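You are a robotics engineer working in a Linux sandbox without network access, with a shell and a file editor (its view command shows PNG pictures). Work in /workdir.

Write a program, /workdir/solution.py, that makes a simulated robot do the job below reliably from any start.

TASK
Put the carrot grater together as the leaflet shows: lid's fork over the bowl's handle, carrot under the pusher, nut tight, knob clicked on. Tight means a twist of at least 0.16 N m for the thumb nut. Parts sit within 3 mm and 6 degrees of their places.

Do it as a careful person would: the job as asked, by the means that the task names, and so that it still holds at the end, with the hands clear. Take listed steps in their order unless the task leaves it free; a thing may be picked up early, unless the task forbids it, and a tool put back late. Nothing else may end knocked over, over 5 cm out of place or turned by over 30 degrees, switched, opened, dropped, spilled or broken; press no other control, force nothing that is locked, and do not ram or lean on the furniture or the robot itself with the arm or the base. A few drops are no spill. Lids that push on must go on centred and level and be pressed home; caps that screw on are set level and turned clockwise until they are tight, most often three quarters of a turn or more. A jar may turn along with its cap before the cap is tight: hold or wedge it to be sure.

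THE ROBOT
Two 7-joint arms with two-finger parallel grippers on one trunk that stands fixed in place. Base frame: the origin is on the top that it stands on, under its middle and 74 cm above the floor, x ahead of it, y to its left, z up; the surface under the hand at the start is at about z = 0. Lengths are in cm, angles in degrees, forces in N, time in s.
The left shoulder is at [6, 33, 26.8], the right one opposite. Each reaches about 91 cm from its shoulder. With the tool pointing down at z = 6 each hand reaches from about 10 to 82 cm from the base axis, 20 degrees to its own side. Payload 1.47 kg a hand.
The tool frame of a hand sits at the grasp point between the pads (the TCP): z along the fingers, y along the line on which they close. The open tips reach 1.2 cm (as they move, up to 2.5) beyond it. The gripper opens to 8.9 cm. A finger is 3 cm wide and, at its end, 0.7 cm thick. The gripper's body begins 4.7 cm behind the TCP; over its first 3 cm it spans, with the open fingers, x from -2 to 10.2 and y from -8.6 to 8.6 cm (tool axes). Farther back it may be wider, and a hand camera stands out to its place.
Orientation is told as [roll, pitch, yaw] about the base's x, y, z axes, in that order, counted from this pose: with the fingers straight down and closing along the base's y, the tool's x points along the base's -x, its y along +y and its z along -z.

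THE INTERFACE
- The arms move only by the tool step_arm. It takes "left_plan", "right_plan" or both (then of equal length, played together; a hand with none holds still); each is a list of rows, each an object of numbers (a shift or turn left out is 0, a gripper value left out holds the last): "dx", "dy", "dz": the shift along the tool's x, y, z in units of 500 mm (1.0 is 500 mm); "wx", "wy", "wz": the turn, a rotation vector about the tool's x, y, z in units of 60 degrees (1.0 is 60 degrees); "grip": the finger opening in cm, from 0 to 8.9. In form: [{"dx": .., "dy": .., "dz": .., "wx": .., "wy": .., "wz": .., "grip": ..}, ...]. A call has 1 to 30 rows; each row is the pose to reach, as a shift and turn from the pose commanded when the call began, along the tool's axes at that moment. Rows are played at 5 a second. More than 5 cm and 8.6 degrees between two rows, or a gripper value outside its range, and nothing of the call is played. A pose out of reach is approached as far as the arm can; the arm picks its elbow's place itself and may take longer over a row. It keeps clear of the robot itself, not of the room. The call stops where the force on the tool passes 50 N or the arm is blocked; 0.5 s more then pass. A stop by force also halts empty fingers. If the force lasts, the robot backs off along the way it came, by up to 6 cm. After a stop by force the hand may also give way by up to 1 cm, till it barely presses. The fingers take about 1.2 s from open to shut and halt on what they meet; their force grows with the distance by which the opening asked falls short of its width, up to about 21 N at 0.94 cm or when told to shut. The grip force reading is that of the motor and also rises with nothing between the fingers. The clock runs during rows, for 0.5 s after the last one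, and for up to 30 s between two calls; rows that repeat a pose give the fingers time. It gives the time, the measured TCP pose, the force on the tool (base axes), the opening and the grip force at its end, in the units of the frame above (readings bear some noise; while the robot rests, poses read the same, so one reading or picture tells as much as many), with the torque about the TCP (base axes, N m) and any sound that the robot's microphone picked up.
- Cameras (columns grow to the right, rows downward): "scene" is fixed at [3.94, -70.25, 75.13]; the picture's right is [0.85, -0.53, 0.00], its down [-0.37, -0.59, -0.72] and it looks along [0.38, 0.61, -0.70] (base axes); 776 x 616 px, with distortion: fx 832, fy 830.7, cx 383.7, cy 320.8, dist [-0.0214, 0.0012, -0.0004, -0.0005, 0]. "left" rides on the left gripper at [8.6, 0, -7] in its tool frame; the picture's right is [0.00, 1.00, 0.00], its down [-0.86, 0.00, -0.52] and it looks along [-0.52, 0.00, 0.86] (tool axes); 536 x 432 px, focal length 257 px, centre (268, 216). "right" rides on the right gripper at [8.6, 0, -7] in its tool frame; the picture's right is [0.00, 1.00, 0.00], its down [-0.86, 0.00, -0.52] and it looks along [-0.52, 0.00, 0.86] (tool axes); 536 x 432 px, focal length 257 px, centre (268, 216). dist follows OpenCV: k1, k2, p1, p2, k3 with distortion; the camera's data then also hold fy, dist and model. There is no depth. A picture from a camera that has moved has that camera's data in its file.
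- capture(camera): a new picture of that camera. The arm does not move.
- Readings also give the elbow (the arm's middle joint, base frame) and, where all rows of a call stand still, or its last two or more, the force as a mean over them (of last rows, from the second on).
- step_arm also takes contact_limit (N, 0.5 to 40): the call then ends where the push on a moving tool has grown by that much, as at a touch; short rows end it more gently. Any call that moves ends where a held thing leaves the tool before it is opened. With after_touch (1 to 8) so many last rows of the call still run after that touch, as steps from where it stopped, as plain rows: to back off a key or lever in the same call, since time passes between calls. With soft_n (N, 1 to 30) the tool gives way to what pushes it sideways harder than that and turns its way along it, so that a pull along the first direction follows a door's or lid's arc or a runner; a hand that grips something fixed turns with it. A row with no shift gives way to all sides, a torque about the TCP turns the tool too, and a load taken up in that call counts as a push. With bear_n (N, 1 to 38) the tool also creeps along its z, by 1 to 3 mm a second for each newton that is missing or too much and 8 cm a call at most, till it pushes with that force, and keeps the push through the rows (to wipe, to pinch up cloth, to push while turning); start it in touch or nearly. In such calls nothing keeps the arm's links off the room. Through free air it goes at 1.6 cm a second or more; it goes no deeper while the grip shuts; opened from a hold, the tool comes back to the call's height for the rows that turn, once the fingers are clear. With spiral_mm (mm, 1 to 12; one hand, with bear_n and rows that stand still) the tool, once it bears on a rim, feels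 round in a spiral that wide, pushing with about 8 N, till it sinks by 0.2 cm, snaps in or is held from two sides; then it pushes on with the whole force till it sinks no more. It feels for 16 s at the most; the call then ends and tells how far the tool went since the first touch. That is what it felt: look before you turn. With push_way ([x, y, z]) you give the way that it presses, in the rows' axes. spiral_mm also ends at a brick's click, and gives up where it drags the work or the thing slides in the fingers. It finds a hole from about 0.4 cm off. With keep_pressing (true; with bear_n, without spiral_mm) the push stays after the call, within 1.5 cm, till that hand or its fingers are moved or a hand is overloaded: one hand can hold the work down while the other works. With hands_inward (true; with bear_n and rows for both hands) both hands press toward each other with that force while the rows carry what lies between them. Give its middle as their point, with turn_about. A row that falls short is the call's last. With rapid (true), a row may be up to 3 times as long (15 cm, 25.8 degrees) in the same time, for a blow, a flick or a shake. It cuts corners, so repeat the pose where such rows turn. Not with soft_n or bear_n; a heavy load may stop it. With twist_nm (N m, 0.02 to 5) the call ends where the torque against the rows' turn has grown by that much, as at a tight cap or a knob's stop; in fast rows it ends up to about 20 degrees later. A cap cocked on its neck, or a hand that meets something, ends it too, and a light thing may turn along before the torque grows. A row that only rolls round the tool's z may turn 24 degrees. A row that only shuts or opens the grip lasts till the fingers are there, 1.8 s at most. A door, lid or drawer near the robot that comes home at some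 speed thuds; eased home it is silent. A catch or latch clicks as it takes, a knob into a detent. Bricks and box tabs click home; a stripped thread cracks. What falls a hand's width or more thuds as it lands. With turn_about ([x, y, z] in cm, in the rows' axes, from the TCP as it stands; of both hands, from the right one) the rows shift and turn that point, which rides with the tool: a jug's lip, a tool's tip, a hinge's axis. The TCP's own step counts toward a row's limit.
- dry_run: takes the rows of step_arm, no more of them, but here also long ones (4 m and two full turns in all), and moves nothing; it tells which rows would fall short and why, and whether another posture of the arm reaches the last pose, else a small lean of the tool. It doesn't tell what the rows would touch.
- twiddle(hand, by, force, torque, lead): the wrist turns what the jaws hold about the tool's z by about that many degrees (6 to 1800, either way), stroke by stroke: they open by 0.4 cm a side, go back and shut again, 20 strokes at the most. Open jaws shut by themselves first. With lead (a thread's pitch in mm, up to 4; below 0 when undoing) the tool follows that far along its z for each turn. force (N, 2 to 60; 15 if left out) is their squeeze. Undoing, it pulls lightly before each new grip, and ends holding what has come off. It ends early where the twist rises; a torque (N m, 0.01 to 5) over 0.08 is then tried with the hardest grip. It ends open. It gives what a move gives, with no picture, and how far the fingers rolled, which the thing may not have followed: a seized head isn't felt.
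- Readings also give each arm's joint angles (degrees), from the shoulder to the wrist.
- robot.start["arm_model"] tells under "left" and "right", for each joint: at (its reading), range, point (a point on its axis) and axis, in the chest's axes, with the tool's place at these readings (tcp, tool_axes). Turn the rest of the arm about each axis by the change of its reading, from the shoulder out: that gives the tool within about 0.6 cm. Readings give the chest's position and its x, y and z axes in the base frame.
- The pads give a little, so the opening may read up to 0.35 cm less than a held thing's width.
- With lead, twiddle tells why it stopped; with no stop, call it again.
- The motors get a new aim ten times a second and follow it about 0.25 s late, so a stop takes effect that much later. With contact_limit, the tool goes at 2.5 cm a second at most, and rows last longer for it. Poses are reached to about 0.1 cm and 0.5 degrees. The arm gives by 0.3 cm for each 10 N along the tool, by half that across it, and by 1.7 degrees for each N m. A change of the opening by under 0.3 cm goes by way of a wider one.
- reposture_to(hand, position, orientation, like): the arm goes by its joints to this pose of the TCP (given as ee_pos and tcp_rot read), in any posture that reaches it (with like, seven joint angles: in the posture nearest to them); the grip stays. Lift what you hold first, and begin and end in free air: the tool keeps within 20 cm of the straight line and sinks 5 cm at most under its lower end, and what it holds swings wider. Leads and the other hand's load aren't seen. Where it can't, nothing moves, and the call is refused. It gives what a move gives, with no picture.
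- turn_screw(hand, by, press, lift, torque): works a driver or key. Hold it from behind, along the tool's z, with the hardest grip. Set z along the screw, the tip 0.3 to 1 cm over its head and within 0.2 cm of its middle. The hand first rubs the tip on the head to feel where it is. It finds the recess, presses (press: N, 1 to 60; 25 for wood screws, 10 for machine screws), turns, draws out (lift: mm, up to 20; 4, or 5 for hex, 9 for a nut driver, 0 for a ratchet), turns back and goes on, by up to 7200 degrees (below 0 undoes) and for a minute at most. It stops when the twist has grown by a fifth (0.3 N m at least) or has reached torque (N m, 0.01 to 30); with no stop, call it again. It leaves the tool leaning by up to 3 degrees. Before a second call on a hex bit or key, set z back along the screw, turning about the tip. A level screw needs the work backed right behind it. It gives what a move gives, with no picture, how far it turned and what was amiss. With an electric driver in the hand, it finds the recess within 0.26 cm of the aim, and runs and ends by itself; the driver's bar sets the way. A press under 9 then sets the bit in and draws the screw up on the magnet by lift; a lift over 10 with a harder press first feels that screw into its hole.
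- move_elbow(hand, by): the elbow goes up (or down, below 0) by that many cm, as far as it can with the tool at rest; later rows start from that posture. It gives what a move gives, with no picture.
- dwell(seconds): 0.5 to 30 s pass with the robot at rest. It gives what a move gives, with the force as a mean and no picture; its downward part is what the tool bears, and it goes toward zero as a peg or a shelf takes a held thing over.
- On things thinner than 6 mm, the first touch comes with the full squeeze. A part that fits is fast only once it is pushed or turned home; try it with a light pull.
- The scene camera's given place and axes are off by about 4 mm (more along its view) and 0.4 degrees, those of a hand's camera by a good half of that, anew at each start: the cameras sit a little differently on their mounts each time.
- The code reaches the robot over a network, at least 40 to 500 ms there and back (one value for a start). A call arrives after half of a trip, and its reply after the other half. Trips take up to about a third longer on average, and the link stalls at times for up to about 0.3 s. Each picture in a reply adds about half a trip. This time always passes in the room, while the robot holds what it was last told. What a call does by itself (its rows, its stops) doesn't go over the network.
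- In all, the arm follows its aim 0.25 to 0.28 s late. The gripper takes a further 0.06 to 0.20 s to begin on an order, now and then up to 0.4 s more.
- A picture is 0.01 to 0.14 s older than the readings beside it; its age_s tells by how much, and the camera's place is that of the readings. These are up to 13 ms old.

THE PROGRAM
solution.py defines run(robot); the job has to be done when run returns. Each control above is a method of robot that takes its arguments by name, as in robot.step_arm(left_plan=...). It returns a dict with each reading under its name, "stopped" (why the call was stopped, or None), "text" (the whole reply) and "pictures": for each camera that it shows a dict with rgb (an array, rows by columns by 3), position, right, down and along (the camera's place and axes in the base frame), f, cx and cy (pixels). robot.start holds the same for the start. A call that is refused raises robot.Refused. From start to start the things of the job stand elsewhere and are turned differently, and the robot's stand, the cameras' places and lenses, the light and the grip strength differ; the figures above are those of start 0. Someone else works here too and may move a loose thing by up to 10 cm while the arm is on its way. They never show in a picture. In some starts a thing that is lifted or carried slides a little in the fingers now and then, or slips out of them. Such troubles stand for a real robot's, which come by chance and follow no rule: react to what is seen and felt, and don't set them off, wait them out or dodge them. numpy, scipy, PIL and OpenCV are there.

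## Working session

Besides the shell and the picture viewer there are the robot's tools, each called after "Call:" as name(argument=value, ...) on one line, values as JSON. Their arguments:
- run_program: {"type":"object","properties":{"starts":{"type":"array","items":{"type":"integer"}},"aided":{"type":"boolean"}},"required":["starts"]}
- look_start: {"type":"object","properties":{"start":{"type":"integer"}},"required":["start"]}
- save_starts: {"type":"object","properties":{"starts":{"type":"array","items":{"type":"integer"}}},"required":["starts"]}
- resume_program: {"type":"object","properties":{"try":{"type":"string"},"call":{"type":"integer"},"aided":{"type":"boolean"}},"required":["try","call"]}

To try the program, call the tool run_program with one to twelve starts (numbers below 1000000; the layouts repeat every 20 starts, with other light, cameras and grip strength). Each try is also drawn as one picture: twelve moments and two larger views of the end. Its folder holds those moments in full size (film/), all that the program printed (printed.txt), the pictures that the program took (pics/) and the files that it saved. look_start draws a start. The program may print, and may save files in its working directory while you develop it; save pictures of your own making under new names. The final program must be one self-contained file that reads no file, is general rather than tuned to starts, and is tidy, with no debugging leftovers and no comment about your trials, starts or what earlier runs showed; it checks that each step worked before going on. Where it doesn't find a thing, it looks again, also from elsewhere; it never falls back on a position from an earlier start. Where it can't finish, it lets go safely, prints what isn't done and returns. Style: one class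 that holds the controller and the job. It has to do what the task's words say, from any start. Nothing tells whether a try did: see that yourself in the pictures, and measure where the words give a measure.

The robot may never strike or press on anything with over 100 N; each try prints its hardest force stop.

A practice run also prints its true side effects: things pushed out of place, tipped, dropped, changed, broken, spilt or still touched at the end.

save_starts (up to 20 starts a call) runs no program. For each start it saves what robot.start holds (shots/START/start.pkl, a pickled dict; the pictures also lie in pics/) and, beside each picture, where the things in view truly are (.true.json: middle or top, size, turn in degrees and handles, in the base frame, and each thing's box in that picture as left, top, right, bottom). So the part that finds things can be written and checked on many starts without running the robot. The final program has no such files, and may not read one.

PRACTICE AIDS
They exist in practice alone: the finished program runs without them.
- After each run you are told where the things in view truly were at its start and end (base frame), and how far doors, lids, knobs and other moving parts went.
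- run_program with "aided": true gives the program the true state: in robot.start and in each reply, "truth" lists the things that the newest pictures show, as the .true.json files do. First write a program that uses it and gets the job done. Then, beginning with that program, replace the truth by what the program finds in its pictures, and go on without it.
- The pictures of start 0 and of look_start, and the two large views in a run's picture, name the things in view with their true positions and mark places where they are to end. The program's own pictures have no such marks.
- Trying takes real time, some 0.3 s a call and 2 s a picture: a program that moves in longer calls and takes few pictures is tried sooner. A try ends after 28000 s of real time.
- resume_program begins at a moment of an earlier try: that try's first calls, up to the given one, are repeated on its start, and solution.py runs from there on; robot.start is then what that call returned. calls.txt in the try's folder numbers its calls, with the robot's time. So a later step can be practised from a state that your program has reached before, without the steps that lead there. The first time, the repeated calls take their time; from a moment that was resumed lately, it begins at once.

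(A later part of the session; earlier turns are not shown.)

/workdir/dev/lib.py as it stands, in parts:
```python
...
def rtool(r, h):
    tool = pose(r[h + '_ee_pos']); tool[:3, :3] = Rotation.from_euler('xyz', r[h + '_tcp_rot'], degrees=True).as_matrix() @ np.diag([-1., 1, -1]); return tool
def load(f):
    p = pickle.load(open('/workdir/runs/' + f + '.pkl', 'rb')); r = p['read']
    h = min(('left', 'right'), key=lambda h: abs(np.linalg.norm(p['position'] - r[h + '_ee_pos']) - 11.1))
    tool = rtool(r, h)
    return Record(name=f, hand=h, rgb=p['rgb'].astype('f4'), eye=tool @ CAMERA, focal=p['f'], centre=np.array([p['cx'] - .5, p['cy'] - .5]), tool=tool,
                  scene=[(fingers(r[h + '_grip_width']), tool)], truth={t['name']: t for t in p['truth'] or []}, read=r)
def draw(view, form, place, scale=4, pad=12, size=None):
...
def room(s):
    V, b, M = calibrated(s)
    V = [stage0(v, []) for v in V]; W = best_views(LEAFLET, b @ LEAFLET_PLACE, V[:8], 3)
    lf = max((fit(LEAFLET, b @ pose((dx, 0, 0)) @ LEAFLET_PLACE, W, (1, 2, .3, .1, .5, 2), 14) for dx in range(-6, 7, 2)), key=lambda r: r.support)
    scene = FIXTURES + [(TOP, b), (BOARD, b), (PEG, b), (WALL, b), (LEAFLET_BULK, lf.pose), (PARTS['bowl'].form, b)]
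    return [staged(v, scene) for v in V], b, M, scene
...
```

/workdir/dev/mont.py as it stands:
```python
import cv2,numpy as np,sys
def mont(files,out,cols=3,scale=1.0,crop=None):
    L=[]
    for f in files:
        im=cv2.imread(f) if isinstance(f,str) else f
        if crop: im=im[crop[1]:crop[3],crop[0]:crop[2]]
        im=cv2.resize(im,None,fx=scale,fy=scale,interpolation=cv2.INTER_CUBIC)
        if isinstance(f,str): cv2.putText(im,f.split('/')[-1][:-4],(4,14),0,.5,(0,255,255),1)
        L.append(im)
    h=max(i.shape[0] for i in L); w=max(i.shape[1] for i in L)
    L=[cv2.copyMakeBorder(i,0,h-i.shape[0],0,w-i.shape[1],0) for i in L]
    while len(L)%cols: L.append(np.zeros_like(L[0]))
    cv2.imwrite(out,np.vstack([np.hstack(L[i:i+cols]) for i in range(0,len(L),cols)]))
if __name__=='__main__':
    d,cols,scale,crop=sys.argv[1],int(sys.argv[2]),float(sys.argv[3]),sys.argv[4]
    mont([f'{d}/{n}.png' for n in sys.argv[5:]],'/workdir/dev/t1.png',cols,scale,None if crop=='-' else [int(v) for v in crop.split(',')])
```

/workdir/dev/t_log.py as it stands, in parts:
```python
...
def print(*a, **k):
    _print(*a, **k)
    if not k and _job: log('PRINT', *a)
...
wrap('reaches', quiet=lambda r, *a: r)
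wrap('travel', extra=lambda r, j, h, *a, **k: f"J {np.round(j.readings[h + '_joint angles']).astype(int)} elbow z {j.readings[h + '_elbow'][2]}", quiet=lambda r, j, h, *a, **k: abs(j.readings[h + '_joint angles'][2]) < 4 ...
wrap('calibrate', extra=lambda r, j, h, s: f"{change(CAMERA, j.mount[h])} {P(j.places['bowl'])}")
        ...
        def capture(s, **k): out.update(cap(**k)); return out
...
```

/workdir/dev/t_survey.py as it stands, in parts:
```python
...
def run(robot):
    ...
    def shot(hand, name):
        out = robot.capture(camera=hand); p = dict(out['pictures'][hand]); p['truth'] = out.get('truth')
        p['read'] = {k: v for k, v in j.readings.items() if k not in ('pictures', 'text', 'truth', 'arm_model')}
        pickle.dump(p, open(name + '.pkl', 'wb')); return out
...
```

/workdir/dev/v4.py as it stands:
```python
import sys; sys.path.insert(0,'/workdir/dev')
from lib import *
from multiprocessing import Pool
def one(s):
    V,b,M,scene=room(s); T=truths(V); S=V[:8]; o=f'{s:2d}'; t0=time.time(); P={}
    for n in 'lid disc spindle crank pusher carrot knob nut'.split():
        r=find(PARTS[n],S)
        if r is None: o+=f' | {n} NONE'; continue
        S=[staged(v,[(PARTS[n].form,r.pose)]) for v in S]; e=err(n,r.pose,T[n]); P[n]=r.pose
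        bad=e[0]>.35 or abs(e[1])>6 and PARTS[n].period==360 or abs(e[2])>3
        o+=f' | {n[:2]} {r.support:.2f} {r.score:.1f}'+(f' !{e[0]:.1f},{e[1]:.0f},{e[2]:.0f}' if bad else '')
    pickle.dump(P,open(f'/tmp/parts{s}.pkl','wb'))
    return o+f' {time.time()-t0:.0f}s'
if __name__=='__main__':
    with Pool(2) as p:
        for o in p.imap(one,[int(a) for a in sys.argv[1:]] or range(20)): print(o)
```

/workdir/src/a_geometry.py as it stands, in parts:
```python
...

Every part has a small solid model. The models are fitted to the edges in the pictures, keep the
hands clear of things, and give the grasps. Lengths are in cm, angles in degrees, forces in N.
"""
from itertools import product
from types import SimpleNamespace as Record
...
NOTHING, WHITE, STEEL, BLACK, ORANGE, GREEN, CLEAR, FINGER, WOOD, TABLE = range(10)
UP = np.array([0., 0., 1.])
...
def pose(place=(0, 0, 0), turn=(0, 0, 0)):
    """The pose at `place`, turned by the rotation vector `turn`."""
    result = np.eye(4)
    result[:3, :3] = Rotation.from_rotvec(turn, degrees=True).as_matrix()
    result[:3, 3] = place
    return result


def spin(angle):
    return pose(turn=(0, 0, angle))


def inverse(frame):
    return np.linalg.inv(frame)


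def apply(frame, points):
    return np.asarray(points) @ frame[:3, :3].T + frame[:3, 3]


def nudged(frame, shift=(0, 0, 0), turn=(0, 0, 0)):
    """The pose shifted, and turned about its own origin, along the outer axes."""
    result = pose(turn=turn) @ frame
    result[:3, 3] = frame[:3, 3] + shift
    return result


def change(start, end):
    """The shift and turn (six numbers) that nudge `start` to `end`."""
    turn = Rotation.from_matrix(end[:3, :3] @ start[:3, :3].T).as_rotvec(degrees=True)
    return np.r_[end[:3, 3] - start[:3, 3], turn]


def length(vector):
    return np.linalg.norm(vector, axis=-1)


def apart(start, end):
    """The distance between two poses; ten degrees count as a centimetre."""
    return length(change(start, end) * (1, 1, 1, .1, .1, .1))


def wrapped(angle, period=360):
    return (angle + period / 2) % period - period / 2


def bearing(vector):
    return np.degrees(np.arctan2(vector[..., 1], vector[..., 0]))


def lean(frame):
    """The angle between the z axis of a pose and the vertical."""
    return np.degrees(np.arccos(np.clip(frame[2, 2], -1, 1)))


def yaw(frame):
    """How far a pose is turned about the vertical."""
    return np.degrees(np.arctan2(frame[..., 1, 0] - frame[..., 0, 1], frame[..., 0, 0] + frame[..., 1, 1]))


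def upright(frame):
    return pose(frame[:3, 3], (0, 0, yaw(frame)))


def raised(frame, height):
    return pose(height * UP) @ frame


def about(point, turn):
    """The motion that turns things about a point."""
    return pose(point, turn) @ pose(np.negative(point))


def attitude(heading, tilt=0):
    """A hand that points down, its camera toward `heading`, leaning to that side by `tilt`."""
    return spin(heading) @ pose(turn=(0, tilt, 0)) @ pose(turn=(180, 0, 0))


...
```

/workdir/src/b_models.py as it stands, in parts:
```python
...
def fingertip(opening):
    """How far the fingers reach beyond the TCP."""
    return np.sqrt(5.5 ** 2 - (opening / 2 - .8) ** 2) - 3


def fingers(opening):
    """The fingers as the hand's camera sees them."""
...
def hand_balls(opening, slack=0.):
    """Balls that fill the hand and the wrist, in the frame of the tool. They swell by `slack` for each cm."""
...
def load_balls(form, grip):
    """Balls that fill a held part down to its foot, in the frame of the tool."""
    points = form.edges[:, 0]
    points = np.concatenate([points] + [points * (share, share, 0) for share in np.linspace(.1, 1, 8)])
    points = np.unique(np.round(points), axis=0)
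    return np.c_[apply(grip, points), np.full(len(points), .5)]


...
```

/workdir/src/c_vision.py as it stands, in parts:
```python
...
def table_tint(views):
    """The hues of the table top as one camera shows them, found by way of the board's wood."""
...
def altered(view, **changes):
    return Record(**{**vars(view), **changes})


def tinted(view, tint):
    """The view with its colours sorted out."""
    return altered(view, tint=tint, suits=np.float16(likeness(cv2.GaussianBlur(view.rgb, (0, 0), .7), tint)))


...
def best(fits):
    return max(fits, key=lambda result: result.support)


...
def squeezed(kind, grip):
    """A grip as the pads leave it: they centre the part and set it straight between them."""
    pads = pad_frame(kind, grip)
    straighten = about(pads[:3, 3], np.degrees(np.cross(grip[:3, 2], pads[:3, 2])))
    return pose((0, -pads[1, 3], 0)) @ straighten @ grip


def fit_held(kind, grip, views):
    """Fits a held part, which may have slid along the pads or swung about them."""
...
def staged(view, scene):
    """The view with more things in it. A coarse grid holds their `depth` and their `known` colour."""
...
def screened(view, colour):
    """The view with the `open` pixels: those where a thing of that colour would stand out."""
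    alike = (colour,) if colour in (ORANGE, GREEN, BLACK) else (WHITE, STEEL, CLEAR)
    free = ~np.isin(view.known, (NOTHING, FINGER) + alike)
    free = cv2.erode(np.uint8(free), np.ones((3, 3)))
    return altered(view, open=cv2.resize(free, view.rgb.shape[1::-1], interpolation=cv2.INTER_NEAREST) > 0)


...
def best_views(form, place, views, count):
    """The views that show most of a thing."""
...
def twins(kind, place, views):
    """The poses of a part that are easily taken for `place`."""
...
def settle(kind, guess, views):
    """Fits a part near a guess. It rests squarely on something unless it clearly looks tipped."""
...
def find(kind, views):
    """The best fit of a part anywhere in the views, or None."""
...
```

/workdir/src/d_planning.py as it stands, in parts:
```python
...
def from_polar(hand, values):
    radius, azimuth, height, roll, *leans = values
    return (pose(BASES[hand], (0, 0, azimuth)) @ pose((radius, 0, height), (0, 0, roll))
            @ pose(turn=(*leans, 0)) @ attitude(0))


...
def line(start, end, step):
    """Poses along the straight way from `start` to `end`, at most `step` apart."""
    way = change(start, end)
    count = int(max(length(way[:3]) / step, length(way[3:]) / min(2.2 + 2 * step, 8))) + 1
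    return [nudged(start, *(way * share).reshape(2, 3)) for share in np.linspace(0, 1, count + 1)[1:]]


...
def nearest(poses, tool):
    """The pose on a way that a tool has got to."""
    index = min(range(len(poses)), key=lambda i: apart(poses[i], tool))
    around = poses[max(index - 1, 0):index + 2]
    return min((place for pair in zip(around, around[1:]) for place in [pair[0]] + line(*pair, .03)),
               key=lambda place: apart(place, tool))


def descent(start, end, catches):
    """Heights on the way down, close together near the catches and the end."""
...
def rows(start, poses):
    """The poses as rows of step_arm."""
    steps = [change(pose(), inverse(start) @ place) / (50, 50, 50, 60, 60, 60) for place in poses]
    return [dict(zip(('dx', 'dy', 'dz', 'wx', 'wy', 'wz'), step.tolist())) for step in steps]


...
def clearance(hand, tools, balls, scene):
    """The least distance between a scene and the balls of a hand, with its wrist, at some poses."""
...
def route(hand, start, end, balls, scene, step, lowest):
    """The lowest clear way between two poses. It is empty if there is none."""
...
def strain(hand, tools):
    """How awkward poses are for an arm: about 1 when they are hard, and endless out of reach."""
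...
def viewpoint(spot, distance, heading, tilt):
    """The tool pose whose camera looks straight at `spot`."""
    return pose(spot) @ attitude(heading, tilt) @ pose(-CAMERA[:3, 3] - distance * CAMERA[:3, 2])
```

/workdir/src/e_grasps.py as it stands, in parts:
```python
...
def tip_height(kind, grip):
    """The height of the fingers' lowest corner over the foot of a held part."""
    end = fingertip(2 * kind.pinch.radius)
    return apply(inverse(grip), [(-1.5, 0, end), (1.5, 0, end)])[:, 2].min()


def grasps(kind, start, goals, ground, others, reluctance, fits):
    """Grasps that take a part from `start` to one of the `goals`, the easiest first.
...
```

```bash
cd /workdir; cat > src/f_job.py <<'EOF'

# ---------------------------------------------------------------- the job

STEPS = ('spindle', 'disc', 'lid', 'carrot', 'pusher', 'crank', 'nut', 'knob')
LOOKOUTS = {  # the spot on the table, and the heading and tilt of the hand
    'right': (((42, -5), 20, -31), ((18, -10), 30, -10), ((45, -35), 0, -31), ((20, -42), -20, 0)),
    'left': (((48, 35), 0, -31), ((50, 8), -40, -31), ((22, 8), -30, -10), ((22, 35), 0, 0))}
PARKED = {hand: from_polar(hand, (32, 50 * np.sign(base[1]), 32, 0, 0, 0)) for hand, base in BASES.items()}

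# A part that keeps catching is tried with these shifts (toward the camera, aside) and turns.
TRIAL_SHIFTS = ((0, 0), (0, 0), (.08, 0), (-.08, 0), (.16, 0), (-.16, 0), (0, .1), (0, -.1),
                (.25, 0), (-.25, 0), (.1, .15), (-.1, -.15), (.1, -.15), (-.1, .15))
TRIAL_TURNS = (0, 0, 0, 3.5, -3.5, 0, 7, -7, 3.5, -3.5, 11, -11, 16, -16, 24, -24, 32, -32, 40, -40)

TIGHT = .16
THREAD = .55


class GraterJob:
    """Drives the robot and does the job. A step that fails raises RuntimeError and is tried again."""

    def __init__(self, robot):
        self.robot, self.readings = robot, robot.start
        self.aim = {hand: self.tool(hand) for hand in BASES}
        self.mount = dict.fromkeys(BASES, CAMERA)
        self.tint = {}
        self.parked = set()
        self.ground = [(TOP, pose((40, 0, 2), (0, 0, -90)))]
        self.room = list(FIXTURES)
        self.places = {}            # the pose of each part that is known and not in a hand
        self.clues = {}             # where a lost part last was
        self.built = ['bowl']
        self.touched = False        # whether the grater was worked on since it was last looked over
        self.load = None            # the part in a hand
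        self.grasp = None           # the latest plan
        self.spoilt = []            # plans that went wrong

    # ------------------------------------------------------------ what is known

    def tool(self, hand):
        turn = Rotation.from_euler('xyz', self.readings[hand + '_tcp_rot'], degrees=True)
        return pose(self.readings[hand + '_ee_pos'], turn.as_rotvec(degrees=True)) @ attitude(180)

    def opening(self, hand):
        return self.readings[hand + '_grip_width']

    def carries(self, hand):
        return self.load is not None and self.load.hand == hand

    def things(self, names):
        return [(PARTS[name].form, self.places[name]) for name in names if name in self.places]

    def scene(self, without=None):
        return self.ground + self.room + self.things(name for name in self.places if name != without)

    def seat(self, name, height=0, mate=None):
        """A part's place, or one `height` over it, as set by the part that it meets."""
        mate = mate or PARTS[name].catches[-1][1]
        return self.places[mate] @ inverse(PARTS[mate].seat) @ PARTS[name].seat @ pose(height * UP)

    def base(self):
        """The part that best shows where the grater stands."""
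        return 'lid' if 'lid' in self.built else 'bowl'

    def shift(self, names, motion):
        self.places.update({name: motion @ self.places[name] for name in names if name in self.places})

    def lose(self, name, place):
        self.places.pop(name, None)
        self.clues[name] = place[:3, 3] * (1, 1, 0)

    # ------------------------------------------------------------ moving

    def play(self, hand, poses, **options):
        """Moves a hand through the poses. Tells whether it got to the last one."""
        poses = list(poses) + [poses[-1]]
        self.parked.discard(hand)
        for first in range(0, len(poses), 30):
            chunk, start = poses[first:first + 30], self.aim[hand]
            self.readings = self.robot.step_arm(**{hand + '_plan': rows(start, chunk)}, **options)
            tool = self.tool(hand)
            aim = nearest([start] + chunk, tool) if self.readings['stopped'] else chunk[-1]
            error = change(aim, tool)
            short = length(error[:3]) > .8 or length(error[3:]) > 3
            self.aim[hand] = tool if short else nudged(aim, *(.15 * error).reshape(2, 3))
            self.check_load()
            if short or self.readings['stopped']:
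                return False
        return True

    def check_load(self):
        load = self.load
        if load:
            load.clicked |= 'snap' in self.readings['text']
            if self.opening(load.hand) < 2 * load.kind.pinch.radius - .55:
                self.load = None
                self.lose(load.name, self.tool(load.hand) @ load.grip)
                self.rise(load.hand)
                raise RuntimeError(f'the {load.name} slipped out of the fingers')

    def move(self, hand, goal, step, **options):
        return self.play(hand, line(self.aim[hand], goal, step), **options)

    def lift(self, hand, height):
        self.move(hand, raised(self.aim[hand], height), .8 if self.carries(hand) else 2)

    def rise(self, hand, room=1):
        """Opens an empty hand a little and takes it straight up, clear of the grater."""
        self.set_grip(hand, min(self.opening(hand) + room, WIDE))
        self.lift(hand, max(22 - self.aim[hand][2, 3], 5))

    def set_grip(self, hand, opening):
        if abs(opening - self.opening(hand)) > .3:
            self.readings = self.robot.step_arm(**{hand + '_plan': [{'grip': float(opening)}]})

    def empty_way(self, hand, goal, opening, step):
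        lowest = 21 if length((goal - self.aim[hand])[:3, 3]) > 5 else 0
        return route(hand, self.aim[hand], goal, hand_balls(opening), self.scene(), step, lowest)

    def loaded_way(self, hand, start, goal, name, grip, step):
        balls = np.r_[hand_balls(2 * PARTS[name].pinch.radius), load_balls(PARTS[name].form, grip)]
        return route(hand, start, goal, balls, self.scene(name), step, 0)

    def travel(self, hand, goal, alone=True):
        """Takes a hand to a pose by a clear way. A load is carried low and slowly."""
        if alone:
            self.make_room(hand)
        for _ in range(3):
            if self.carries(hand):
                poses = self.loaded_way(hand, self.aim[hand], goal, self.load.name, self.load.grip, 1)
            else:
                poses = self.empty_way(hand, goal, self.opening(hand), 3)
            arrived = poses and self.play(hand, poses)
            if not arrived or self.readings[hand + '_elbow'][2] < 48:
                self.readings = self.robot.move_elbow(hand=hand, by=20)
            if arrived:
                return
        raise RuntimeError(f'the {hand} hand found no way')

    def reaches(self, hand, *legs):
        """Whether the arm can follow some ways, one after the other."""
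        poses = [place for leg in legs for place in leg]
        plan = rows(self.aim[hand], poses[::-(len(poses) // 31 + 1)][::-1])
        with suppress(self.robot.Refused):
            return all(legs) and f'{hand} hand would fall short' not in self.robot.dry_run(**{hand + '_plan': plan})
        return False

    def park(self, hand):
        if hand not in self.parked:
            self.travel(hand, PARKED[hand], alone=False)
            self.readings = self.robot.move_elbow(hand=hand, by=20)
            self.parked.add(hand)

    def make_room(self, hand):
        self.park('left' if hand == 'right' else 'right')

    def unwind(self, hand):
        """Rolls the wrist away from the nearer end of its range."""
        roll = self.readings[hand + '_joint angles'][6] * self.robot.start['arm_model'][hand]['axis'][6][2]
        self.move(hand, nudged(self.aim[hand], turn=(0, 0, -roll / 3)), 3)

    # ------------------------------------------------------------ looking

    def snapshot(self, hand):
        picture, tool = self.robot.capture(camera=hand)['pictures'][hand], self.tool(hand)
        return Record(hand=hand, rgb=np.float32(picture['rgb']), tool=tool, opening=self.opening(hand),
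                      focal=picture['f'], centre=np.array([picture['cx'], picture['cy']]) - .5)

    def snapshots(self, hand, tools):
        """Pictures from those of the poses that an empty hand can get to."""
        shots = []
        for tool in tools:
            if np.isfinite(strain(hand, tool)) and clearance(hand, tool, hand_balls(WIDE), self.scene()) > 1:
                with suppress(RuntimeError):
                    self.travel(hand, tool)
                    self.set_grip(hand, WIDE)
                    shots.append(self.snapshot(hand))
        return shots

    def views(self, shots, scene):
        """Snapshots made ready for fitting, with the things that could hide something in them."""
        return [staged(tinted(altered(shot, eye=shot.tool @ self.mount[shot.hand], scene=[], depth=np.inf,
                                      known=NOTHING), self.tint[shot.hand]),
                       [(fingers(shot.opening), shot.tool)] + scene) for shot in shots]

    def lookouts(self, hand, turn=0):
        return [viewpoint((*spot, 0), 37, heading + turn, tilt) for spot, heading, tilt in LOOKOUTS[hand]]

    def survey(self):
        """Finds the bowl, the room about it and the loose parts, and calibrates both cameras."""
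        self.unwind('left')
        self.park('left')
        self.unwind('right')
        self.places, shots = {}, []
        for hand in LOOKOUTS:
            own = self.snapshots(hand, self.lookouts(hand))
            if not own:
                raise RuntimeError(f'the {hand} hand could not look round')
            self.tint[hand] = table_tint(own)
            if not ('bowl' in self.places or self.locate('bowl', self.views(own, self.scene())) or self.search('bowl')):
                raise RuntimeError('the bowl was not found')
            self.calibrate(hand, own)
            shots += own
        self.furnish(shots)
        views = self.views(shots, self.scene())
        for name in ('lid', 'disc', 'spindle', 'crank', 'pusher', 'carrot', 'knob', 'nut'):
            if self.locate(name, views):
                views = [staged(view, self.things([name])) for view in views]
        for name in STEPS:
            if name not in self.places:
                self.search(name)

    def calibrate(self, hand, shots):
        """Finds how a camera sits on its hand, from views of the bowl from all round."""
        bowl = self.places['bowl']
        rim = apply(bowl, 4.8 * UP)
        tools = [viewpoint(rim, 18, bearing(rim - BASES[hand]) + roll, tilt)
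                 for roll, tilt in ((-100, -10), (-30, -31), (30, 10), (100, -10))]
        shots = shots + self.snapshots(hand, [raised(tool, 20 - tool[2, 3]) for tool in tools])
        result = fit(PARTS['bowl'].form, upright(raised(bowl, 1 - bowl[2, 3])), self.views(shots, []),
                     (1, 1, .02, .001, .001, 5), 14, play=.3)
        if result.support < .5:
            raise RuntimeError(f'the {hand} camera could not be calibrated')
        self.mount[hand], self.places['bowl'] = self.mount[hand] @ result.remount, result.pose
        self.ground = [(TOP, result.pose), (BOARD, result.pose)]

    def furnish(self, shots):
        """Adds what stands behind the board to the room."""
        board = self.ground[-1][1]
        views = best_views(LEAFLET, board @ LEAFLET_PLACE, self.views(shots, []), 3)
        leaflet = best(fit(LEAFLET, board @ pose((aside, 0, 0)) @ LEAFLET_PLACE, views, (1, 2, .3, .1, .5, 2), 14)
                       for aside in range(-8, 9, 2))
        self.room = FIXTURES + [(PEG, board), (WALL, board), (LEAFLET_BULK, leaflet.pose)]

    def locate(self, name, views):
        result = find(PARTS[name], views)
        if result is None or result.score < .7:
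            return False
        self.places[name] = result.pose
        return True

    def search(self, name):
        """Looks for a part, first where it last was and then from all over the table."""
        stations = [(hand, tool) for turn in (0, 40, -40) for hand in self.tint for tool in self.lookouts(hand, turn)]
        if name in self.clues:
            spot = self.clues[name]
            hand = min(BASES, key=lambda hand: length(spot - BASES[hand]) + 15 * (hand in self.parked))
            stations = [(hand, viewpoint(spot, 34, bearing(spot - BASES[hand]) + roll, tilt))
                        for roll, tilt in ((0, -15), (70, -15), (-70, -15))] + stations
        return any(self.locate(name, self.views(self.snapshots(hand, [tool]), self.scene())) for hand, tool in stations)

    def spot(self, name, hand, least):
        """Looks at a loose part from where the hand is. Returns how far from its known place it is."""
        kind, place = PARTS[name], self.places[name]
        result = settle(kind, place, self.views([self.snapshot(hand)], self.scene(name)))
        if result.score < least:
            self.lose(name, place)
            raise RuntimeError(f'the {name} is not where it was')
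        self.places[name] = result.pose
        return length(np.subtract(*(apply(frame, (kind.pinch.x, 0, kind.pinch.low)) for frame in (result.pose, place))))

    def refit(self, name, shots, hiding=()):
        """Fits a built-in part again. Tells whether the pictures leave no doubt that it is there."""
        kind, place = PARTS[name], self.places[name]
        views = self.views(shots, self.things(set(self.built) - {name}) + list(hiding))
        result = fit(kind.form, place, views, PLAY[name])
        if len(shots) > 1:
            guesses = twins(kind, place, views) if name == 'spindle' else [place]
            result = best([result] + [fit(kind.form, guess, views, PLAY[name], 14) for guess in guesses])
        if result.support > .4 and result.expected > 20:
            motion = upright(result.pose) @ inverse(upright(place))
            self.shift(self.built if name == self.base() else (), raised(motion, -motion[2, 3]))
            self.places[name] = result.pose
        return result.support > .35 or result.expected < 60

    def watch_load(self, mate=None):
        """Looks how the load sits in the fingers, and where the part is that it has to meet."""
        load, shot = self.load, self.snapshot(self.load.hand)
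        result = fit_held(load.kind, load.grip, self.views([shot], self.things(self.built)))
        if result.support < .25:
            raise RuntimeError(f'the {load.name} does not look right in the fingers')
        load.grip = result.pose
        if mate and not self.refit(mate, [shot], [(load.kind.form, shot.tool @ load.grip)]):
            raise RuntimeError(f'the {mate} is not where it was')

    def look_over(self):
        """Looks at the grater from several sides and fits its parts again. Returns the snapshots."""
        hand = min(BASES, key=lambda hand: hand in self.parked)
        for _ in range(2):
            bowl = self.places['bowl']
            tools = [bowl @ pose(22 * UP) @ attitude(heading) for heading in (30, 105, 180)]
            tools = min(tools, tools[::-1], key=lambda order: apart(order[0], self.aim[hand]))
            shots = self.snapshots(hand, tools)
            if shots and self.refit(self.base(), shots):
                for name in self.built:
                    if name in PLAY and name != self.base():
                        self.refit(name, shots)
                return shots
            self.find_grater()
        raise RuntimeError('the grater could not be made out')

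    def find_grater(self):
        """Searches for the bowl after it has been pushed aside. What is built into it goes along."""
        before = {name: self.places.pop(name) for name in self.built}
        self.lose('bowl', before['bowl'])
        motion = upright(self.places['bowl']) @ inverse(before['bowl']) if self.search('bowl') else pose()
        self.places.update(before)
        self.shift(self.built, raised(motion, -motion[2, 3]))

    def height_over_seat(self, name, shots, heights):
        """Looks for a part at some heights over its seat. Returns its height, or infinity if it is amiss."""
        kind, seat = PARTS[name], self.seat(name)
        views = [screened(view, kind.sign[0]) for view in self.views(shots, self.things(set(self.built) - {name}))]
        start = pose(seat[:3, 3], (0, 0, yaw(self.places.get(name, seat))))
        result = best(fit(kind.form, guess, views, (.1, .1, .1, 1, 1, 3))
                      for height in heights for guess in twins(kind, raised(start, height), views))
        if result.support < .3:
            self.lose(name, seat)
            return np.inf
        self.places[name] = result.pose
        offset = result.pose[:3, 3] - seat[:3, 3]
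        return offset[2] if length(offset[:2]) < .45 and lean(result.pose) < 7 else np.inf

    def sits(self, name):
        """Looks the grater over, and tells whether a part sits in its place."""
        shots, self.touched = self.look_over(), False
        if name in self.places and length((self.places[name] - self.seat(name))[:2, 3]) > 2:
            return False
        heights = [0] + [catch for catch, _ in PARTS[name].catches[-1:]]
        return self.height_over_seat(name, shots, heights) < .35

    # ------------------------------------------------------------ picking a part up

    def goals(self, name):
        """The poses in which a part can go onto its seat."""
        kind = PARTS[name]
        turns = np.arange(0, 360, 15)
        if kind.key:
            turns = yaw(self.places[kind.key[0]]) + np.arange(0, 360, kind.key[1])
        if kind.period == 360:
            turns = [min(turns, key=lambda turn: abs(wrapped(turn - yaw(self.places['bowl']))))]
        return [pose(self.seat(name)[:3, 3], (0, 0, turn)) for turn in turns]

    def drop(self, name, grip):
        """How far over its seat a part has to be let go, since the fingers can't enter the chute."""
        height, mate = PARTS[name].catches[0]
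        return max(height + .3 - tip_height(PARTS[name], grip), 0) if mate == 'lid' else 0

    def stops(self, name, grip, goal):
        """Poses of the hand on a part's way down to its seat."""
        heights = np.linspace(PARTS[name].catches[0][0] + 1.5, self.drop(name, grip), 6)
        ends = [pose(goal[:3, 3], (0, 0, yaw(self.places['bowl'])))] if name == 'crank' else []
        return [place @ inverse(grip) for place in [raised(goal, height) for height in heights] + ends]

    def plan(self, name):
        """Chooses the easiest grasp that takes a part to its seat."""
        def reluctance(hand, tool):
            repeats = sum(old.hand == hand and apart(old.tool, tool) < 3 for old in self.spoilt)
            return apart(self.aim[hand], tool) / 150 + .5 * repeats

        def fits(hand, balls, grip, goal):
            return clearance(hand, self.stops(name, grip, goal), balls, scene) > .1

        scene = self.scene(name)
        options = grasps(PARTS[name], self.places[name], self.goals(name), self.ground, scene[len(self.ground):],
                         reluctance, fits)
        for grasp in islice(options, 25):
            hand, stops = grasp.hand, self.stops(name, grasp.grip, grasp.goal)
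            self.make_room(hand)
            if self.reaches(hand, self.empty_way(hand, grasp.hover, grasp.opening, 30), [grasp.tool],
                            self.loaded_way(hand, grasp.hover, stops[0], name, grasp.grip, 30), stops[-2:]):
                self.grasp = grasp
                return grasp
        self.lose(name, self.places[name])
        raise RuntimeError(f'no grasp takes the {name} to its place')

    def approach(self, name):
        """Brings the open fingers over a part, and plans the grasp anew from what the hand sees there."""
        grasp = self.plan(name)
        for _ in range(4):
            hand = grasp.hand
            self.set_grip(hand, grasp.opening)
            self.travel(hand, grasp.hover)
            self.spot(name, hand, .7)
            grasp = self.plan(name)
            if grasp.hand == hand and apart(self.aim[hand], grasp.hover) < 3:
                self.set_grip(hand, grasp.opening)
                self.move(hand, grasp.hover, 1.5)
                return grasp
        raise RuntimeError(f'the hand did not settle over the {name}')

    def pick(self, name):
        if name not in self.places and not self.search(name):
            raise LookupError(f'the {name} is nowhere to be seen')
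        kind, grasp = PARTS[name], self.approach(name)
        hand = grasp.hand
        try:
            if not self.move(hand, grasp.tool, .45, contact_limit=5) or self.spot(name, hand, .55) > .45:
                raise RuntimeError(f'the fingers did not get round the {name}')
            self.set_grip(hand, 0)
            if abs(self.opening(hand) - 2 * kind.pinch.radius) > .4:
                raise RuntimeError(f'the fingers did not close on the {name}')
        except RuntimeError:
            self.set_grip(hand, grasp.opening)
            self.move(hand, grasp.hover, 1.5)
            raise
        origin = self.places.pop(name)
        self.load = Record(name=name, kind=kind, hand=hand, origin=origin, clicked=False,
                           grip=squeezed(kind, inverse(self.tool(hand)) @ origin))
        self.move(hand, grasp.hover, .6)
        self.watch_load()

    # ------------------------------------------------------------ putting a part in

    def load_offset(self):
        """Where the load is from its seat."""
        return (self.tool(self.load.hand) @ self.load.grip - self.seat(self.load.name))[:3, 3]

    def load_goal(self, height):
        """The load's pose at a height over its seat, turned so that the hand is about as planned."""
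        load = self.load
        mate = next((mate for catch, mate in load.kind.catches if catch < height + .45), None)
        turn = yaw(self.grasp.goal @ inverse(self.grasp.grip) @ load.grip)
        if load.kind.key:
            turn += wrapped(yaw(self.places[load.kind.key[0]]) - turn, load.kind.key[1])
        return pose(self.seat(load.name, height, mate)[:3, 3], (0, 0, turn))

    def lower(self, height, end, misses, keyed):
        """Lowers the load from a height till it touches something. After misses it feels about."""
        load = self.load
        heading = spin(yaw(self.aim[load.hand] @ attitude(0)))
        shift = heading[:3, :2] @ TRIAL_SHIFTS[misses % len(TRIAL_SHIFTS)]
        turn = keyed * TRIAL_TURNS[misses] * (.3 if load.name == 'lid' else 1)
        tools = [nudged(self.load_goal(level), shift, turn * UP) @ inverse(load.grip)
                 for level in descent(height, end, [catch for catch, _ in load.kind.catches])]
        stops = self.stops(load.name, load.grip, self.load_goal(0))
        if clearance(load.hand, stops, hand_balls(self.opening(load.hand)), self.scene()) < -.3:
            raise RuntimeError(f'the {load.name} has shifted too far in the fingers')
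        self.move(load.hand, tools[0], .5, contact_limit=6)
        self.play(load.hand, tools, contact_limit=4 if load.name == 'pusher' else 2.5)

    def insert(self):
        """Takes the load onto its seat. Where it catches, it is lifted, looked at and tried again."""
        load, self.touched = self.load, True
        catches, offset = load.kind.catches, self.load_offset()
        catch, height, misses = catches[0], min(offset[2], catches[0][0] + 1.5), 0
        if length(offset[:2]) > .6:
            height = catch[0] + 1.5
            self.travel(load.hand, self.load_goal(height) @ inverse(load.grip))
        for _ in TRIAL_TURNS:
            self.watch_load(catch[1])
            end = self.drop(load.name, load.grip)
            self.lower(height, end if end > .1 else -.25, misses, bool(load.kind.key) and catch == catches[-1])
            height = self.load_offset()[2]
            if height < end + (.9 if load.name == 'knob' else .3):
                return
            met = min(catches, key=lambda other: abs(other[0] - height))
            catch, height, misses = met, height + .45, misses + 1 if met == catch else 1
            self.lift(load.hand, .45)
        raise RuntimeError(f'the {load.name} did not go in')

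    def press_home(self):
        """Pushes the knob down till it clicks."""
        load = self.load
        for limit in (3, 3, 2):
            if not load.clicked:
                depth = max(self.load_offset()[2], 0) + .3
                self.move(load.hand, raised(self.aim[load.hand], -depth), .06, contact_limit=limit)
        if not load.clicked and self.load_offset()[2] > .15:
            raise RuntimeError('the knob did not click on')

    def let_go(self):
        """Leaves the load where it is. One that belongs to the crank is first swung over the handle."""
        load, self.load = self.load, None
        self.places[load.name] = self.tool(load.hand) @ load.grip
        if load.name in ('crank', 'knob') and length((self.places[load.name] - self.seat(load.name))[:3, 3]) < .6:
            self.swing_crank(load.hand, [load.name])
        self.rise(load.hand)

    def put_back(self):
        """Takes the load out of the grater and sets it down, if it can where it came from."""
        load, offset = self.load, self.load_offset()
        if length(offset[:2]) < 1.5:
            self.lift(load.hand, max(load.kind.catches[0][0] + 1.5 - offset[2], 0))
        tool = load.origin @ inverse(load.grip)
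        if clearance(load.hand, tool, hand_balls(self.grasp.opening), self.scene()) < 0:
            tool = self.grasp.tool
        with suppress(RuntimeError):
            self.travel(load.hand, raised(tool, 4))
        if self.load:
            lowest = apply(self.aim[load.hand] @ load.grip, load.kind.form.edges[:, 0])[:, 2].min()
            self.move(load.hand, raised(self.aim[load.hand], -.3 - lowest), .15, contact_limit=3)
            self.let_go()

    def install(self, name):
        """Puts a part in its place, after setting right what an earlier attempt has left."""
        if self.load:
            self.put_back()
        if not (self.touched and self.sits(name)):
            self.pick(name)
            self.insert()
            if name == 'knob':
                self.press_home()
            self.let_go()
            if not self.sits(name):
                raise RuntimeError(f'the {name} does not sit in its place')
        self.built.append(name)

    # ------------------------------------------------------------ the crank and the nut

    def crank_error(self):
        return wrapped(yaw(self.places['crank']) - yaw(self.places['bowl']))

    def swing_crank(self, hand, riders=()):
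        """Takes the crank round, with the hand that is on it, till it points along the bowl's handle."""
        error = self.crank_error()
        motions = [about(self.places['crank'][:3, 3], -angle * UP)
                   for angle in np.linspace(0, error, int(abs(error) / 3) + 2)]
        self.play(hand, [motion @ self.aim[hand] for motion in motions], contact_limit=6)
        self.shift({'spindle', 'disc', 'crank', *riders}, motions[-1])

    def cage(self, width):
        """Sets the right hand's fingers loosely about the crank's end, which is so wide, and swings it."""
        crank, opening = upright(self.places['crank']), width + 1.4
        self.make_room('right')
        self.set_grip('right', opening)
        for tilt in (60, 52, 68):
            tool = crank @ pose((5.3, 0, .5)) @ attitude(0, tilt) @ pose(-2.2 * UP)
            outside = nudged(tool, 4 * crank[:3, 0])
            if self.reaches('right', self.empty_way('right', outside, opening, 30), [tool]):
                self.travel('right', outside)
                if self.move('right', tool, .4, contact_limit=4):
                    self.set_grip('right', width + .4)
                    self.swing_crank('right', ['knob'] if 'knob' in self.built else [])
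                    return
                self.move('right', outside, 1)
        raise RuntimeError('the crank could not be held')

    def uncage(self):
        self.set_grip('right', self.opening('right') + 1)
        self.move('right', nudged(self.aim['right'], 4 * self.places['crank'][:3, 0]), 1)

    def screw(self):
        """Turns the nut down with the left hand, a few lobes to a stroke, till it holds against the twist."""
        def turned(angle):
            return nudged(start, -angle / 3000 * UP, -angle * UP)

        axis = self.seat('nut')[:3, 3]
        heading = min(yaw(self.places['bowl']) + 180, bearing(axis - BASES['left']) + 140)
        start = pose(axis + (fingertip(2.5) - .1) * UP) @ attitude(heading)
        self.set_grip('left', 4)
        self.travel('left', raised(start, 4), alone=False)
        if not self.move('left', start, .4, contact_limit=5):
            raise RuntimeError('the fingers did not get round the nut')
        idle, twists = [], []
        for _ in range(26):
            idle.append(self.readings['left_torque'][2])
            self.set_grip('left', 0)
            if abs(self.opening('left') - 2.5) > .4:
                raise RuntimeError('the fingers did not close on the nut')
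            for angle in (0, 45, 90):
                self.play('left', [turned(angle + step) for step in (5, 15, 30, 45)])
                twists.append(self.readings['left_torque'][2] - np.mean(idle))
                if twists[-1] > TIGHT + .07 or sum(twist > TIGHT + .02 for twist in twists) > 3:
                    return
            self.set_grip('left', 3.6)
            self.play('left', [turned(angle) for angle in (130, *range(120, -1, -15))])
        raise RuntimeError('the nut did not get tight')

    def tighten(self):
        """Screws the nut down while the right hand keeps the crank from turning."""
        if self.touched:
            self.look_over()
        self.touched = True
        self.cage(1.34)
        try:
            self.screw()
        finally:
            self.rise('left', 1.5)
            self.park('left')
            self.uncage()
        if self.height_over_seat('nut', self.look_over(), (0, -THREAD)) > -THREAD / 2:
            raise RuntimeError('the nut is not down on the crank')
        self.touched = False

    def point_crank(self):
        """Makes sure that the crank ends over the handle."""
        if abs(self.crank_error()) > 3:
            try:
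                self.cage(2.36)
                self.uncage()
            finally:
                self.look_over()
            if abs(self.crank_error()) > 3:
                raise RuntimeError('the crank does not point along the handle')

    # ------------------------------------------------------------ the whole job

    def withdraw(self):
        if self.load:
            self.put_back()
        for hand in BASES:
            self.park(hand)

    def persist(self, action, attempts):
        """Tries an action till it works. Tells whether it did."""
        for _ in range(attempts):
            try:
                action()
                return True
            except (RuntimeError, self.robot.Refused) as trouble:
                print(f'Trouble: {trouble}.')
                self.spoilt += [self.grasp] if self.grasp else []
            except LookupError as loss:
                print(f'Trouble: {loss}.')
                break
        return False

    def run(self):
        steps = [(f'put the {name} in', partial(self.install, name), 8) for name in STEPS]
        steps = [('find the parts', self.survey, 3), *steps[:-1], ('tighten the nut', self.tighten, 3),
                 steps[-1], ('point the crank along the handle', self.point_crank, 3)]
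        while steps and self.persist(*steps[0][1:]):
            del steps[0]
        undone = [task for task, _, _ in steps] + ([] if self.persist(self.withdraw, 3) else ['take the hands away'])
        print('Not done: ' + ', '.join(undone) + '.' if undone else 'The grater is put together.')


def run(robot):
    GraterJob(robot).run()
EOF
sed -i 's/^from itertools import product/from contextlib import suppress\nfrom functools import partial\nfrom itertools import islice, product/' src/a_geometry.py
cat > dev/g1.py <<'EOF'
import sys; sys.path.insert(0,'/workdir/dev')
from lib import *
exec(open('/workdir/src/f_job.py').read())
from multiprocessing import Pool
def TT(T): return f'h{yaw(T @ attitude(0)):.0f} t{np.degrees(np.arcsin(-T[2, 0])):.0f}'
def one(s):
    b,M=pickle.load(open(f'/tmp/cal{s}.pkl','rb')); j=GraterJob.__new__(GraterJob)
    from layouts import L
    lf=L[s].get('leaflet'); dx=-(lf['centre'][1]-b[1,3]) if lf else 0
    j.ground=[(TOP,b),(BOARD,b)]; j.room=FIXTURES+[(PEG,b),(WALL,b),(LEAFLET_BULK,b@pose((dx,0,0))@LEAFLET_PLACE)]
    j.places=dict(pickle.load(open(f'/tmp/parts{s}.pkl','rb')),bowl=b); j.park=lambda h:0; j.reaches=lambda h,*p:all(p); o=f'{s:2d}'
    j.aim=dict(PARKED); j.spoilt=[]; j.clues={}
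    for n in STEPS:
        t0=time.time()
        try:
            p=j.plan(n); o+=f' |{n[:2]} {p.hand[0]} {TT(p.tool)}>{TT(p.goal@inverse(p.grip))}'+('!' if p.opening<2*PARTS[n].pinch.radius+2 else '')
            c=strain(p.hand,p.tool)+strain(p.hand,p.goal@inverse(p.grip))
            if c>.6: o+=f' c{c:.1f}'
            j.aim=dict(PARKED); j.aim[p.hand]=b@pose(22*UP)@attitude(105)
        except RuntimeError: o+=f' |{n} NONE'
        if time.time()-t0>3: o+=f' ({time.time()-t0:.0f}s)'
        j.places[n]=j.seat(n)
    return o
with Pool(2) as p:
    for o in p.imap(one,[int(a) for a in sys.argv[1:]] or range(20)): print(o)
EOF
export OMP_NUM_THREADS=1 OPENBLAS_NUM_THREADS=1; time python3 dev/v4.py; time python3 dev/g1.py
```

```text
 0 | li 0.64 1.0 | di 0.75 1.2 | sp 0.64 1.1 | cr 0.51 0.9 | pu 0.71 1.1 | ca 0.37 0.8 | kn 0.64 1.1 | nu 0.74 1.2 22s
 1 | li 0.57 1.0 | di 0.75 1.2 | sp 0.63 1.1 | cr 0.60 1.0 | pu 0.57 1.0 | ca 0.58 0.9 | kn 0.65 1.1 | nu 0.60 1.0 36s
 2 | li 0.58 0.9 | di 0.87 1.3 | sp 0.60 1.0 | cr 0.62 1.0 | pu 0.68 1.1 | ca 0.78 1.1 | kn 0.75 1.2 | nu 0.71 1.1 30s
 3 | li 0.55 0.9 | di 0.74 1.2 | sp 0.65 1.0 | cr 0.51 0.8 | pu 0.63 1.0 | ca 0.34 0.7 | kn 0.60 1.0 | nu 0.59 1.0 26s
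 4 | li 0.56 0.9 | di 0.71 1.2 | sp 0.69 1.1 | cr 0.64 1.0 | pu 0.70 1.1 | ca 0.62 1.0 | kn 0.69 1.1 | nu 0.67 1.1 29s
 5 | li 0.65 1.0 | di 0.80 1.2 | sp 0.67 1.1 | cr 0.64 1.0 | pu 0.77 1.2 | ca 0.65 1.0 | kn 0.61 1.0 | nu 0.76 1.2 46s
 6 | li 0.52 0.9 | di 0.81 1.3 | sp 0.56 1.0 | cr 0.54 0.9 | pu 0.68 1.1 | ca 0.75 1.2 | kn 0.64 1.1 | nu 0.68 1.1 26s
 7 | li 0.66 1.1 | di 0.74 1.2 | sp 0.69 1.1 | cr 0.63 1.0 | pu 0.83 1.3 | ca 0.46 0.9 | kn 0.46 0.9 | nu 0.67 1.1 20s
 8 | li 0.62 1.0 | di 0.77 1.2 | sp 0.71 1.1 | cr 0.63 1.0 | pu 0.74 1.1 | ca 0.74 1.1 | kn 0.67 1.1 | nu 0.64 1.1 25s
 9 | li 0.58 0.9 | di 0.78 1.2 | sp 0.65 1.1 | cr 0.47 0.8 | pu 0.68 1.1 | ca 0.57 0.9 | kn 0.68 1.1 | nu 0.61 0.9 18s
10 | li 0.66 1.1 | di 0.81 1.2 | sp 0.72 1.2 | cr 0.74 1.1 | pu 0.62 1.0 | ca 0.51 1.0 | kn 0.81 1.2 | nu 0.63 1.1 24s
11 | li 0.65 1.0 | di 0.77 1.2 | sp 0.60 1.0 | cr 0.64 1.0 | pu 0.63 1.0 | ca 0.80 1.2 | kn 0.64 1.1 | nu 0.70 1.1 22s
12 | li 0.57 0.9 | di 0.79 1.2 | sp 0.68 1.1 | cr 0.70 1.1 | pu 0.69 1.1 | ca 0.78 1.2 | kn 0.62 1.1 | nu 0.73 1.2 26s
13 | li 0.64 1.0 | di 0.84 1.3 | sp 0.69 1.1 | cr 0.70 1.1 | pu 0.70 1.1 | ca 0.41 0.8 | kn 0.68 1.1 | nu 0.63 1.0 23s
14 | li 0.59 1.0 | di 0.71 1.2 | sp 0.69 1.1 | cr 0.62 1.0 | pu 0.76 1.2 | ca 0.64 1.1 | kn 0.78 1.2 | nu 0.62 1.1 20s
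15 | li 0.71 1.1 | di 0.81 1.3 | sp 0.73 1.1 | cr 0.62 1.0 | pu 0.79 1.2 | ca 0.53 0.8 | kn 0.68 1.1 | nu 0.73 1.2 25s
16 | li 0.68 1.1 | di 0.75 1.2 | sp 0.59 1.0 | cr 0.52 0.9 | pu 0.65 1.0 | ca 0.79 1.2 | kn 0.72 1.2 | nu 0.68 1.1 26s
17 | li 0.56 0.9 | di 0.81 1.3 | sp 0.67 1.1 | cr 0.59 1.0 | pu 0.73 1.2 | ca 0.62 1.0 | kn 0.78 1.2 | nu 0.62 1.0 21s
18 | li 0.61 1.0 | di 0.77 1.2 | sp 0.74 1.2 | cr 0.59 0.9 | pu 0.67 1.1 | ca 0.72 1.2 | kn 0.69 1.1 | nu 0.77 1.2 !1.2,-1,1 20s
19 | li 0.72 1.1 | di 0.80 1.3 | sp 0.64 1.1 | cr 0.60 1.0 | pu 0.58 1.0 | ca 0.67 1.1 | kn 0.74 1.2 | nu 0.69 1.1 22s
 0 |sp l h-125 t50>h165 t50 (6s) |di r h-58 t40>h165 t40 |li l h-111 t30>h75 t30! |carrot NONE |pu l h-31 t0>h-30 t0 |cr l h40 t0>h-105 t-0 |nu l h-53 t-0>h-45 t0 |kn r h-4 t15>h-45 t15
 1 |sp l h95 t50>h165 t50 |di r h66 t34>h165 t40 |li l h4 t0>h-60 t-0! |ca l h-42 t-0>h-30 t-0 |pu l h5 t-0>h-30 t-0 |cr l h-86 t-0>h-75 t0 |nu r h-0 t30>h165 t30 |kn r h67 t0>h45 t0
 2 |sp l h129 t50>h105 t50 |di r h-71 t40>h165 t40 |li l h-33 t-0>h-60 t-0! |ca r h-0 t40>h135 t40 |pu l h-73 t-15>h-45 t-15 |cr l h-149 t15>h-105 t15 c0.8 |nu r h-18 t30>h120 t30 |kn r h-22 t15>h75 t15
 3 |sp l h121 t50>h105 t50 |di r h-80 t40>h-60 t40 |li l h-78 t-0>h-60 t-0! |carrot NONE |pu l h-1 t-0>h-45 t-0 |cr r h7 t30>h-60 t30 |nu r h17 t-0>h45 t-0 |kn r h-14 t15>h105 t15
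 4 |sp l h86 t50>h165 t50 |di r h-27 t44>h-180 t40 |li l h-31 t-0>h45 t-0! |ca l h-45 t0>h-30 t0 |pu l h1 t-0>h-30 t-0 |cr l h-121 t0>h75 t-0 |nu r h101 t0>h45 t0 |kn r h-174 t30>h-60 t30
 5 |sp l h85 t50>h150 t50 |di r h-136 t40>h135 t40 |li r h116 t-0>h45 t-0! |ca r h-18 t-0>h30 t0 |pu r h21 t-0>h30 t0 |cr r h104 t30>h60 t30 |nu r h140 t40>h-60 t40 |kn r h0 t30>h-45 t30
 6 |sp l h-152 t50>h150 t50 (4s) |di r h-88 t40>h165 t40 |li l h7 t-0>h-105 t-0! |ca r h-12 t15>h120 t15 |pu r h29 t-15>h45 t-15 |cr r h46 t30>h105 t30 |nu r h11 t-0>h45 t-0 |kn r h1 t-18>h165 t70
 7 |sp l h-84 t-28>h150 t70 c0.7 |di r h10 t39>h105 t40 (3s) |li r h52 t-0>h45 t-0! |carrot NONE |pu r h28 t-0>h30 t-0 |cr r h68 t30>h60 t30 |nu r h73 t15>h75 t15 |kn r h-14 t15>h45 t15
 8 |sp l h110 t50>h90 t50 |di r h-106 t40>h-60 t40 |li l h87 t5>h-120 t0! |ca r h5 t15>h150 t15 |pu r h74 t-15>h60 t-15 |crank NONE (7s) |nu r h127 t0>h45 t-0 |kn r h30 t0>h45 t-0
 9 |sp l h-153 t50>h150 t50 (4s) |di r h-132 t40>h135 t40 |li r h76 t-0>h45 t-0! |ca r h-17 t30>h105 t30 |pu r h31 t0>h30 t-0 |cr r h-46 t0>h75 t-0 |nu r h-7 t30>h105 t30 |kn r h0 t30>h-45 t30
10 |sp l h-175 t50>h150 t50 |di r h-108 t40>h150 t40 |li r h150 t0>h45 t-0! |ca r h-32 t-0>h30 t0 |pu r h29 t0>h30 t-0 |cr r h-35 t15>h-75 t15 |nu r h-29 t-0>h30 t0 |kn r h-30 t30>h-45 t30
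11 |sp l h-91 t-43>h105 t55 c1.1 |di r h-140 t44>h-60 t40 |li l h-39 t-0>h45 t-0! |ca r h24 t-0>h45 t0 |pu l h-45 t-0>h-45 t-0 |cr l h-29 t0>h-75 t0 |nu r h47 t0>h45 t-0 |kn r h15 t15>h105 t15
12 |sp l h35 t50>h105 t50 |di r h-37 t43>h-60 t40 |li l h7 t-0>h45 t-0! |ca l h-46 t-15>h-75 t-15 |pu l h-32 t0>h-45 t0 |cr l h-60 t-0>h-105 t-0! c2.8 (6s) |nu r h14 t-0>h45 t0 |kn r h22 t15>h105 t15
13 |sp l h127 t50>h150 t50 |di r h-100 t40>h105 t40 |li r h123 t0>h45 t-0! |ca r h-89 t42>h-30 t-45 c0.9 |pu l h-3 t-15>h-60 t-15 |cr r h-19 t30>h-60 t30 |nu r h24 t-0>h30 t-0 |kn r h-21 t-0>h15 t0
14 |sp l h121 t50>h60 t50 |di r h133 t35>h-180 t40 |li l h-92 t0>h45 t-0! |ca l h2 t2>h75 t90! |pu l h8 t-0>h-30 t-0 |cr l h-17 t0>h-90 t-0 |nu r h16 t-0>h45 t-0 |kn r h45 t0>h45 t-0
15 |sp l h131 t50>h105 t50 |di r h-93 t40>h180 t40 |li l h-69 t-0>h-60 t-0! |ca l h-45 t0>h-45 t-0 |pu l h-26 t-0>h-45 t0 |cr r h-50 t30>h-60 t30 |nu r h121 t0>h45 t-0 |kn r h-0 t15>h105 t15
16 |sp l h90 t28>h-135 t-70 c1.2 |di r h-64 t40>h-60 t40 |li l h3 t-0>h-90 t-0! |ca r h-30 t30>h150 t30 |pu l h75 t-0>h-45 t-0 |cr r h58 t0>h75 t-0 |nu r h20 t15>h-30 t15 |kn r h-15 t15>h-15 t15
17 |sp l h147 t50>h105 t50 |di r h65 t35>h150 t40 |li l h-57 t40>h180 t40! |ca l h-47 t-0>h-45 t-0 |pu l h32 t0>h-45 t-0 |cr l h9 t-0>h-105 t-0 |nu r h-19 t-0>h45 t-0 |kn r h15 t30>h-60 t30
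18 |sp l h89 t50>h165 t50 |di r h-6 t41>h165 t40 |li l h-59 t0>h-60 t-0! |ca l h-0 t-15>h-75 t-15 |pu l h91 t38>h-60 t-45 |cr r h-16 t-0>h105 t0 |nut NONE |kn r h30 t-15>h45 t-15
19 |spindle NONE |di r h-139 t45>h-60 t40 |li l h-61 t-0>h-60 t-0! |ca r h-53 t30>h-60 t30 |pu l h92 t38>h-90 t-45 |cr r h132 t40>h135 t40! |nu r h41 t0>h45 t-0 |kn r h0 t15>h-30 t15
real	4m45.399s
user	9m11.771s
sys	0m1.452s

real	1m37.441s
user	3m9.682s
sys	0m1.626s
```

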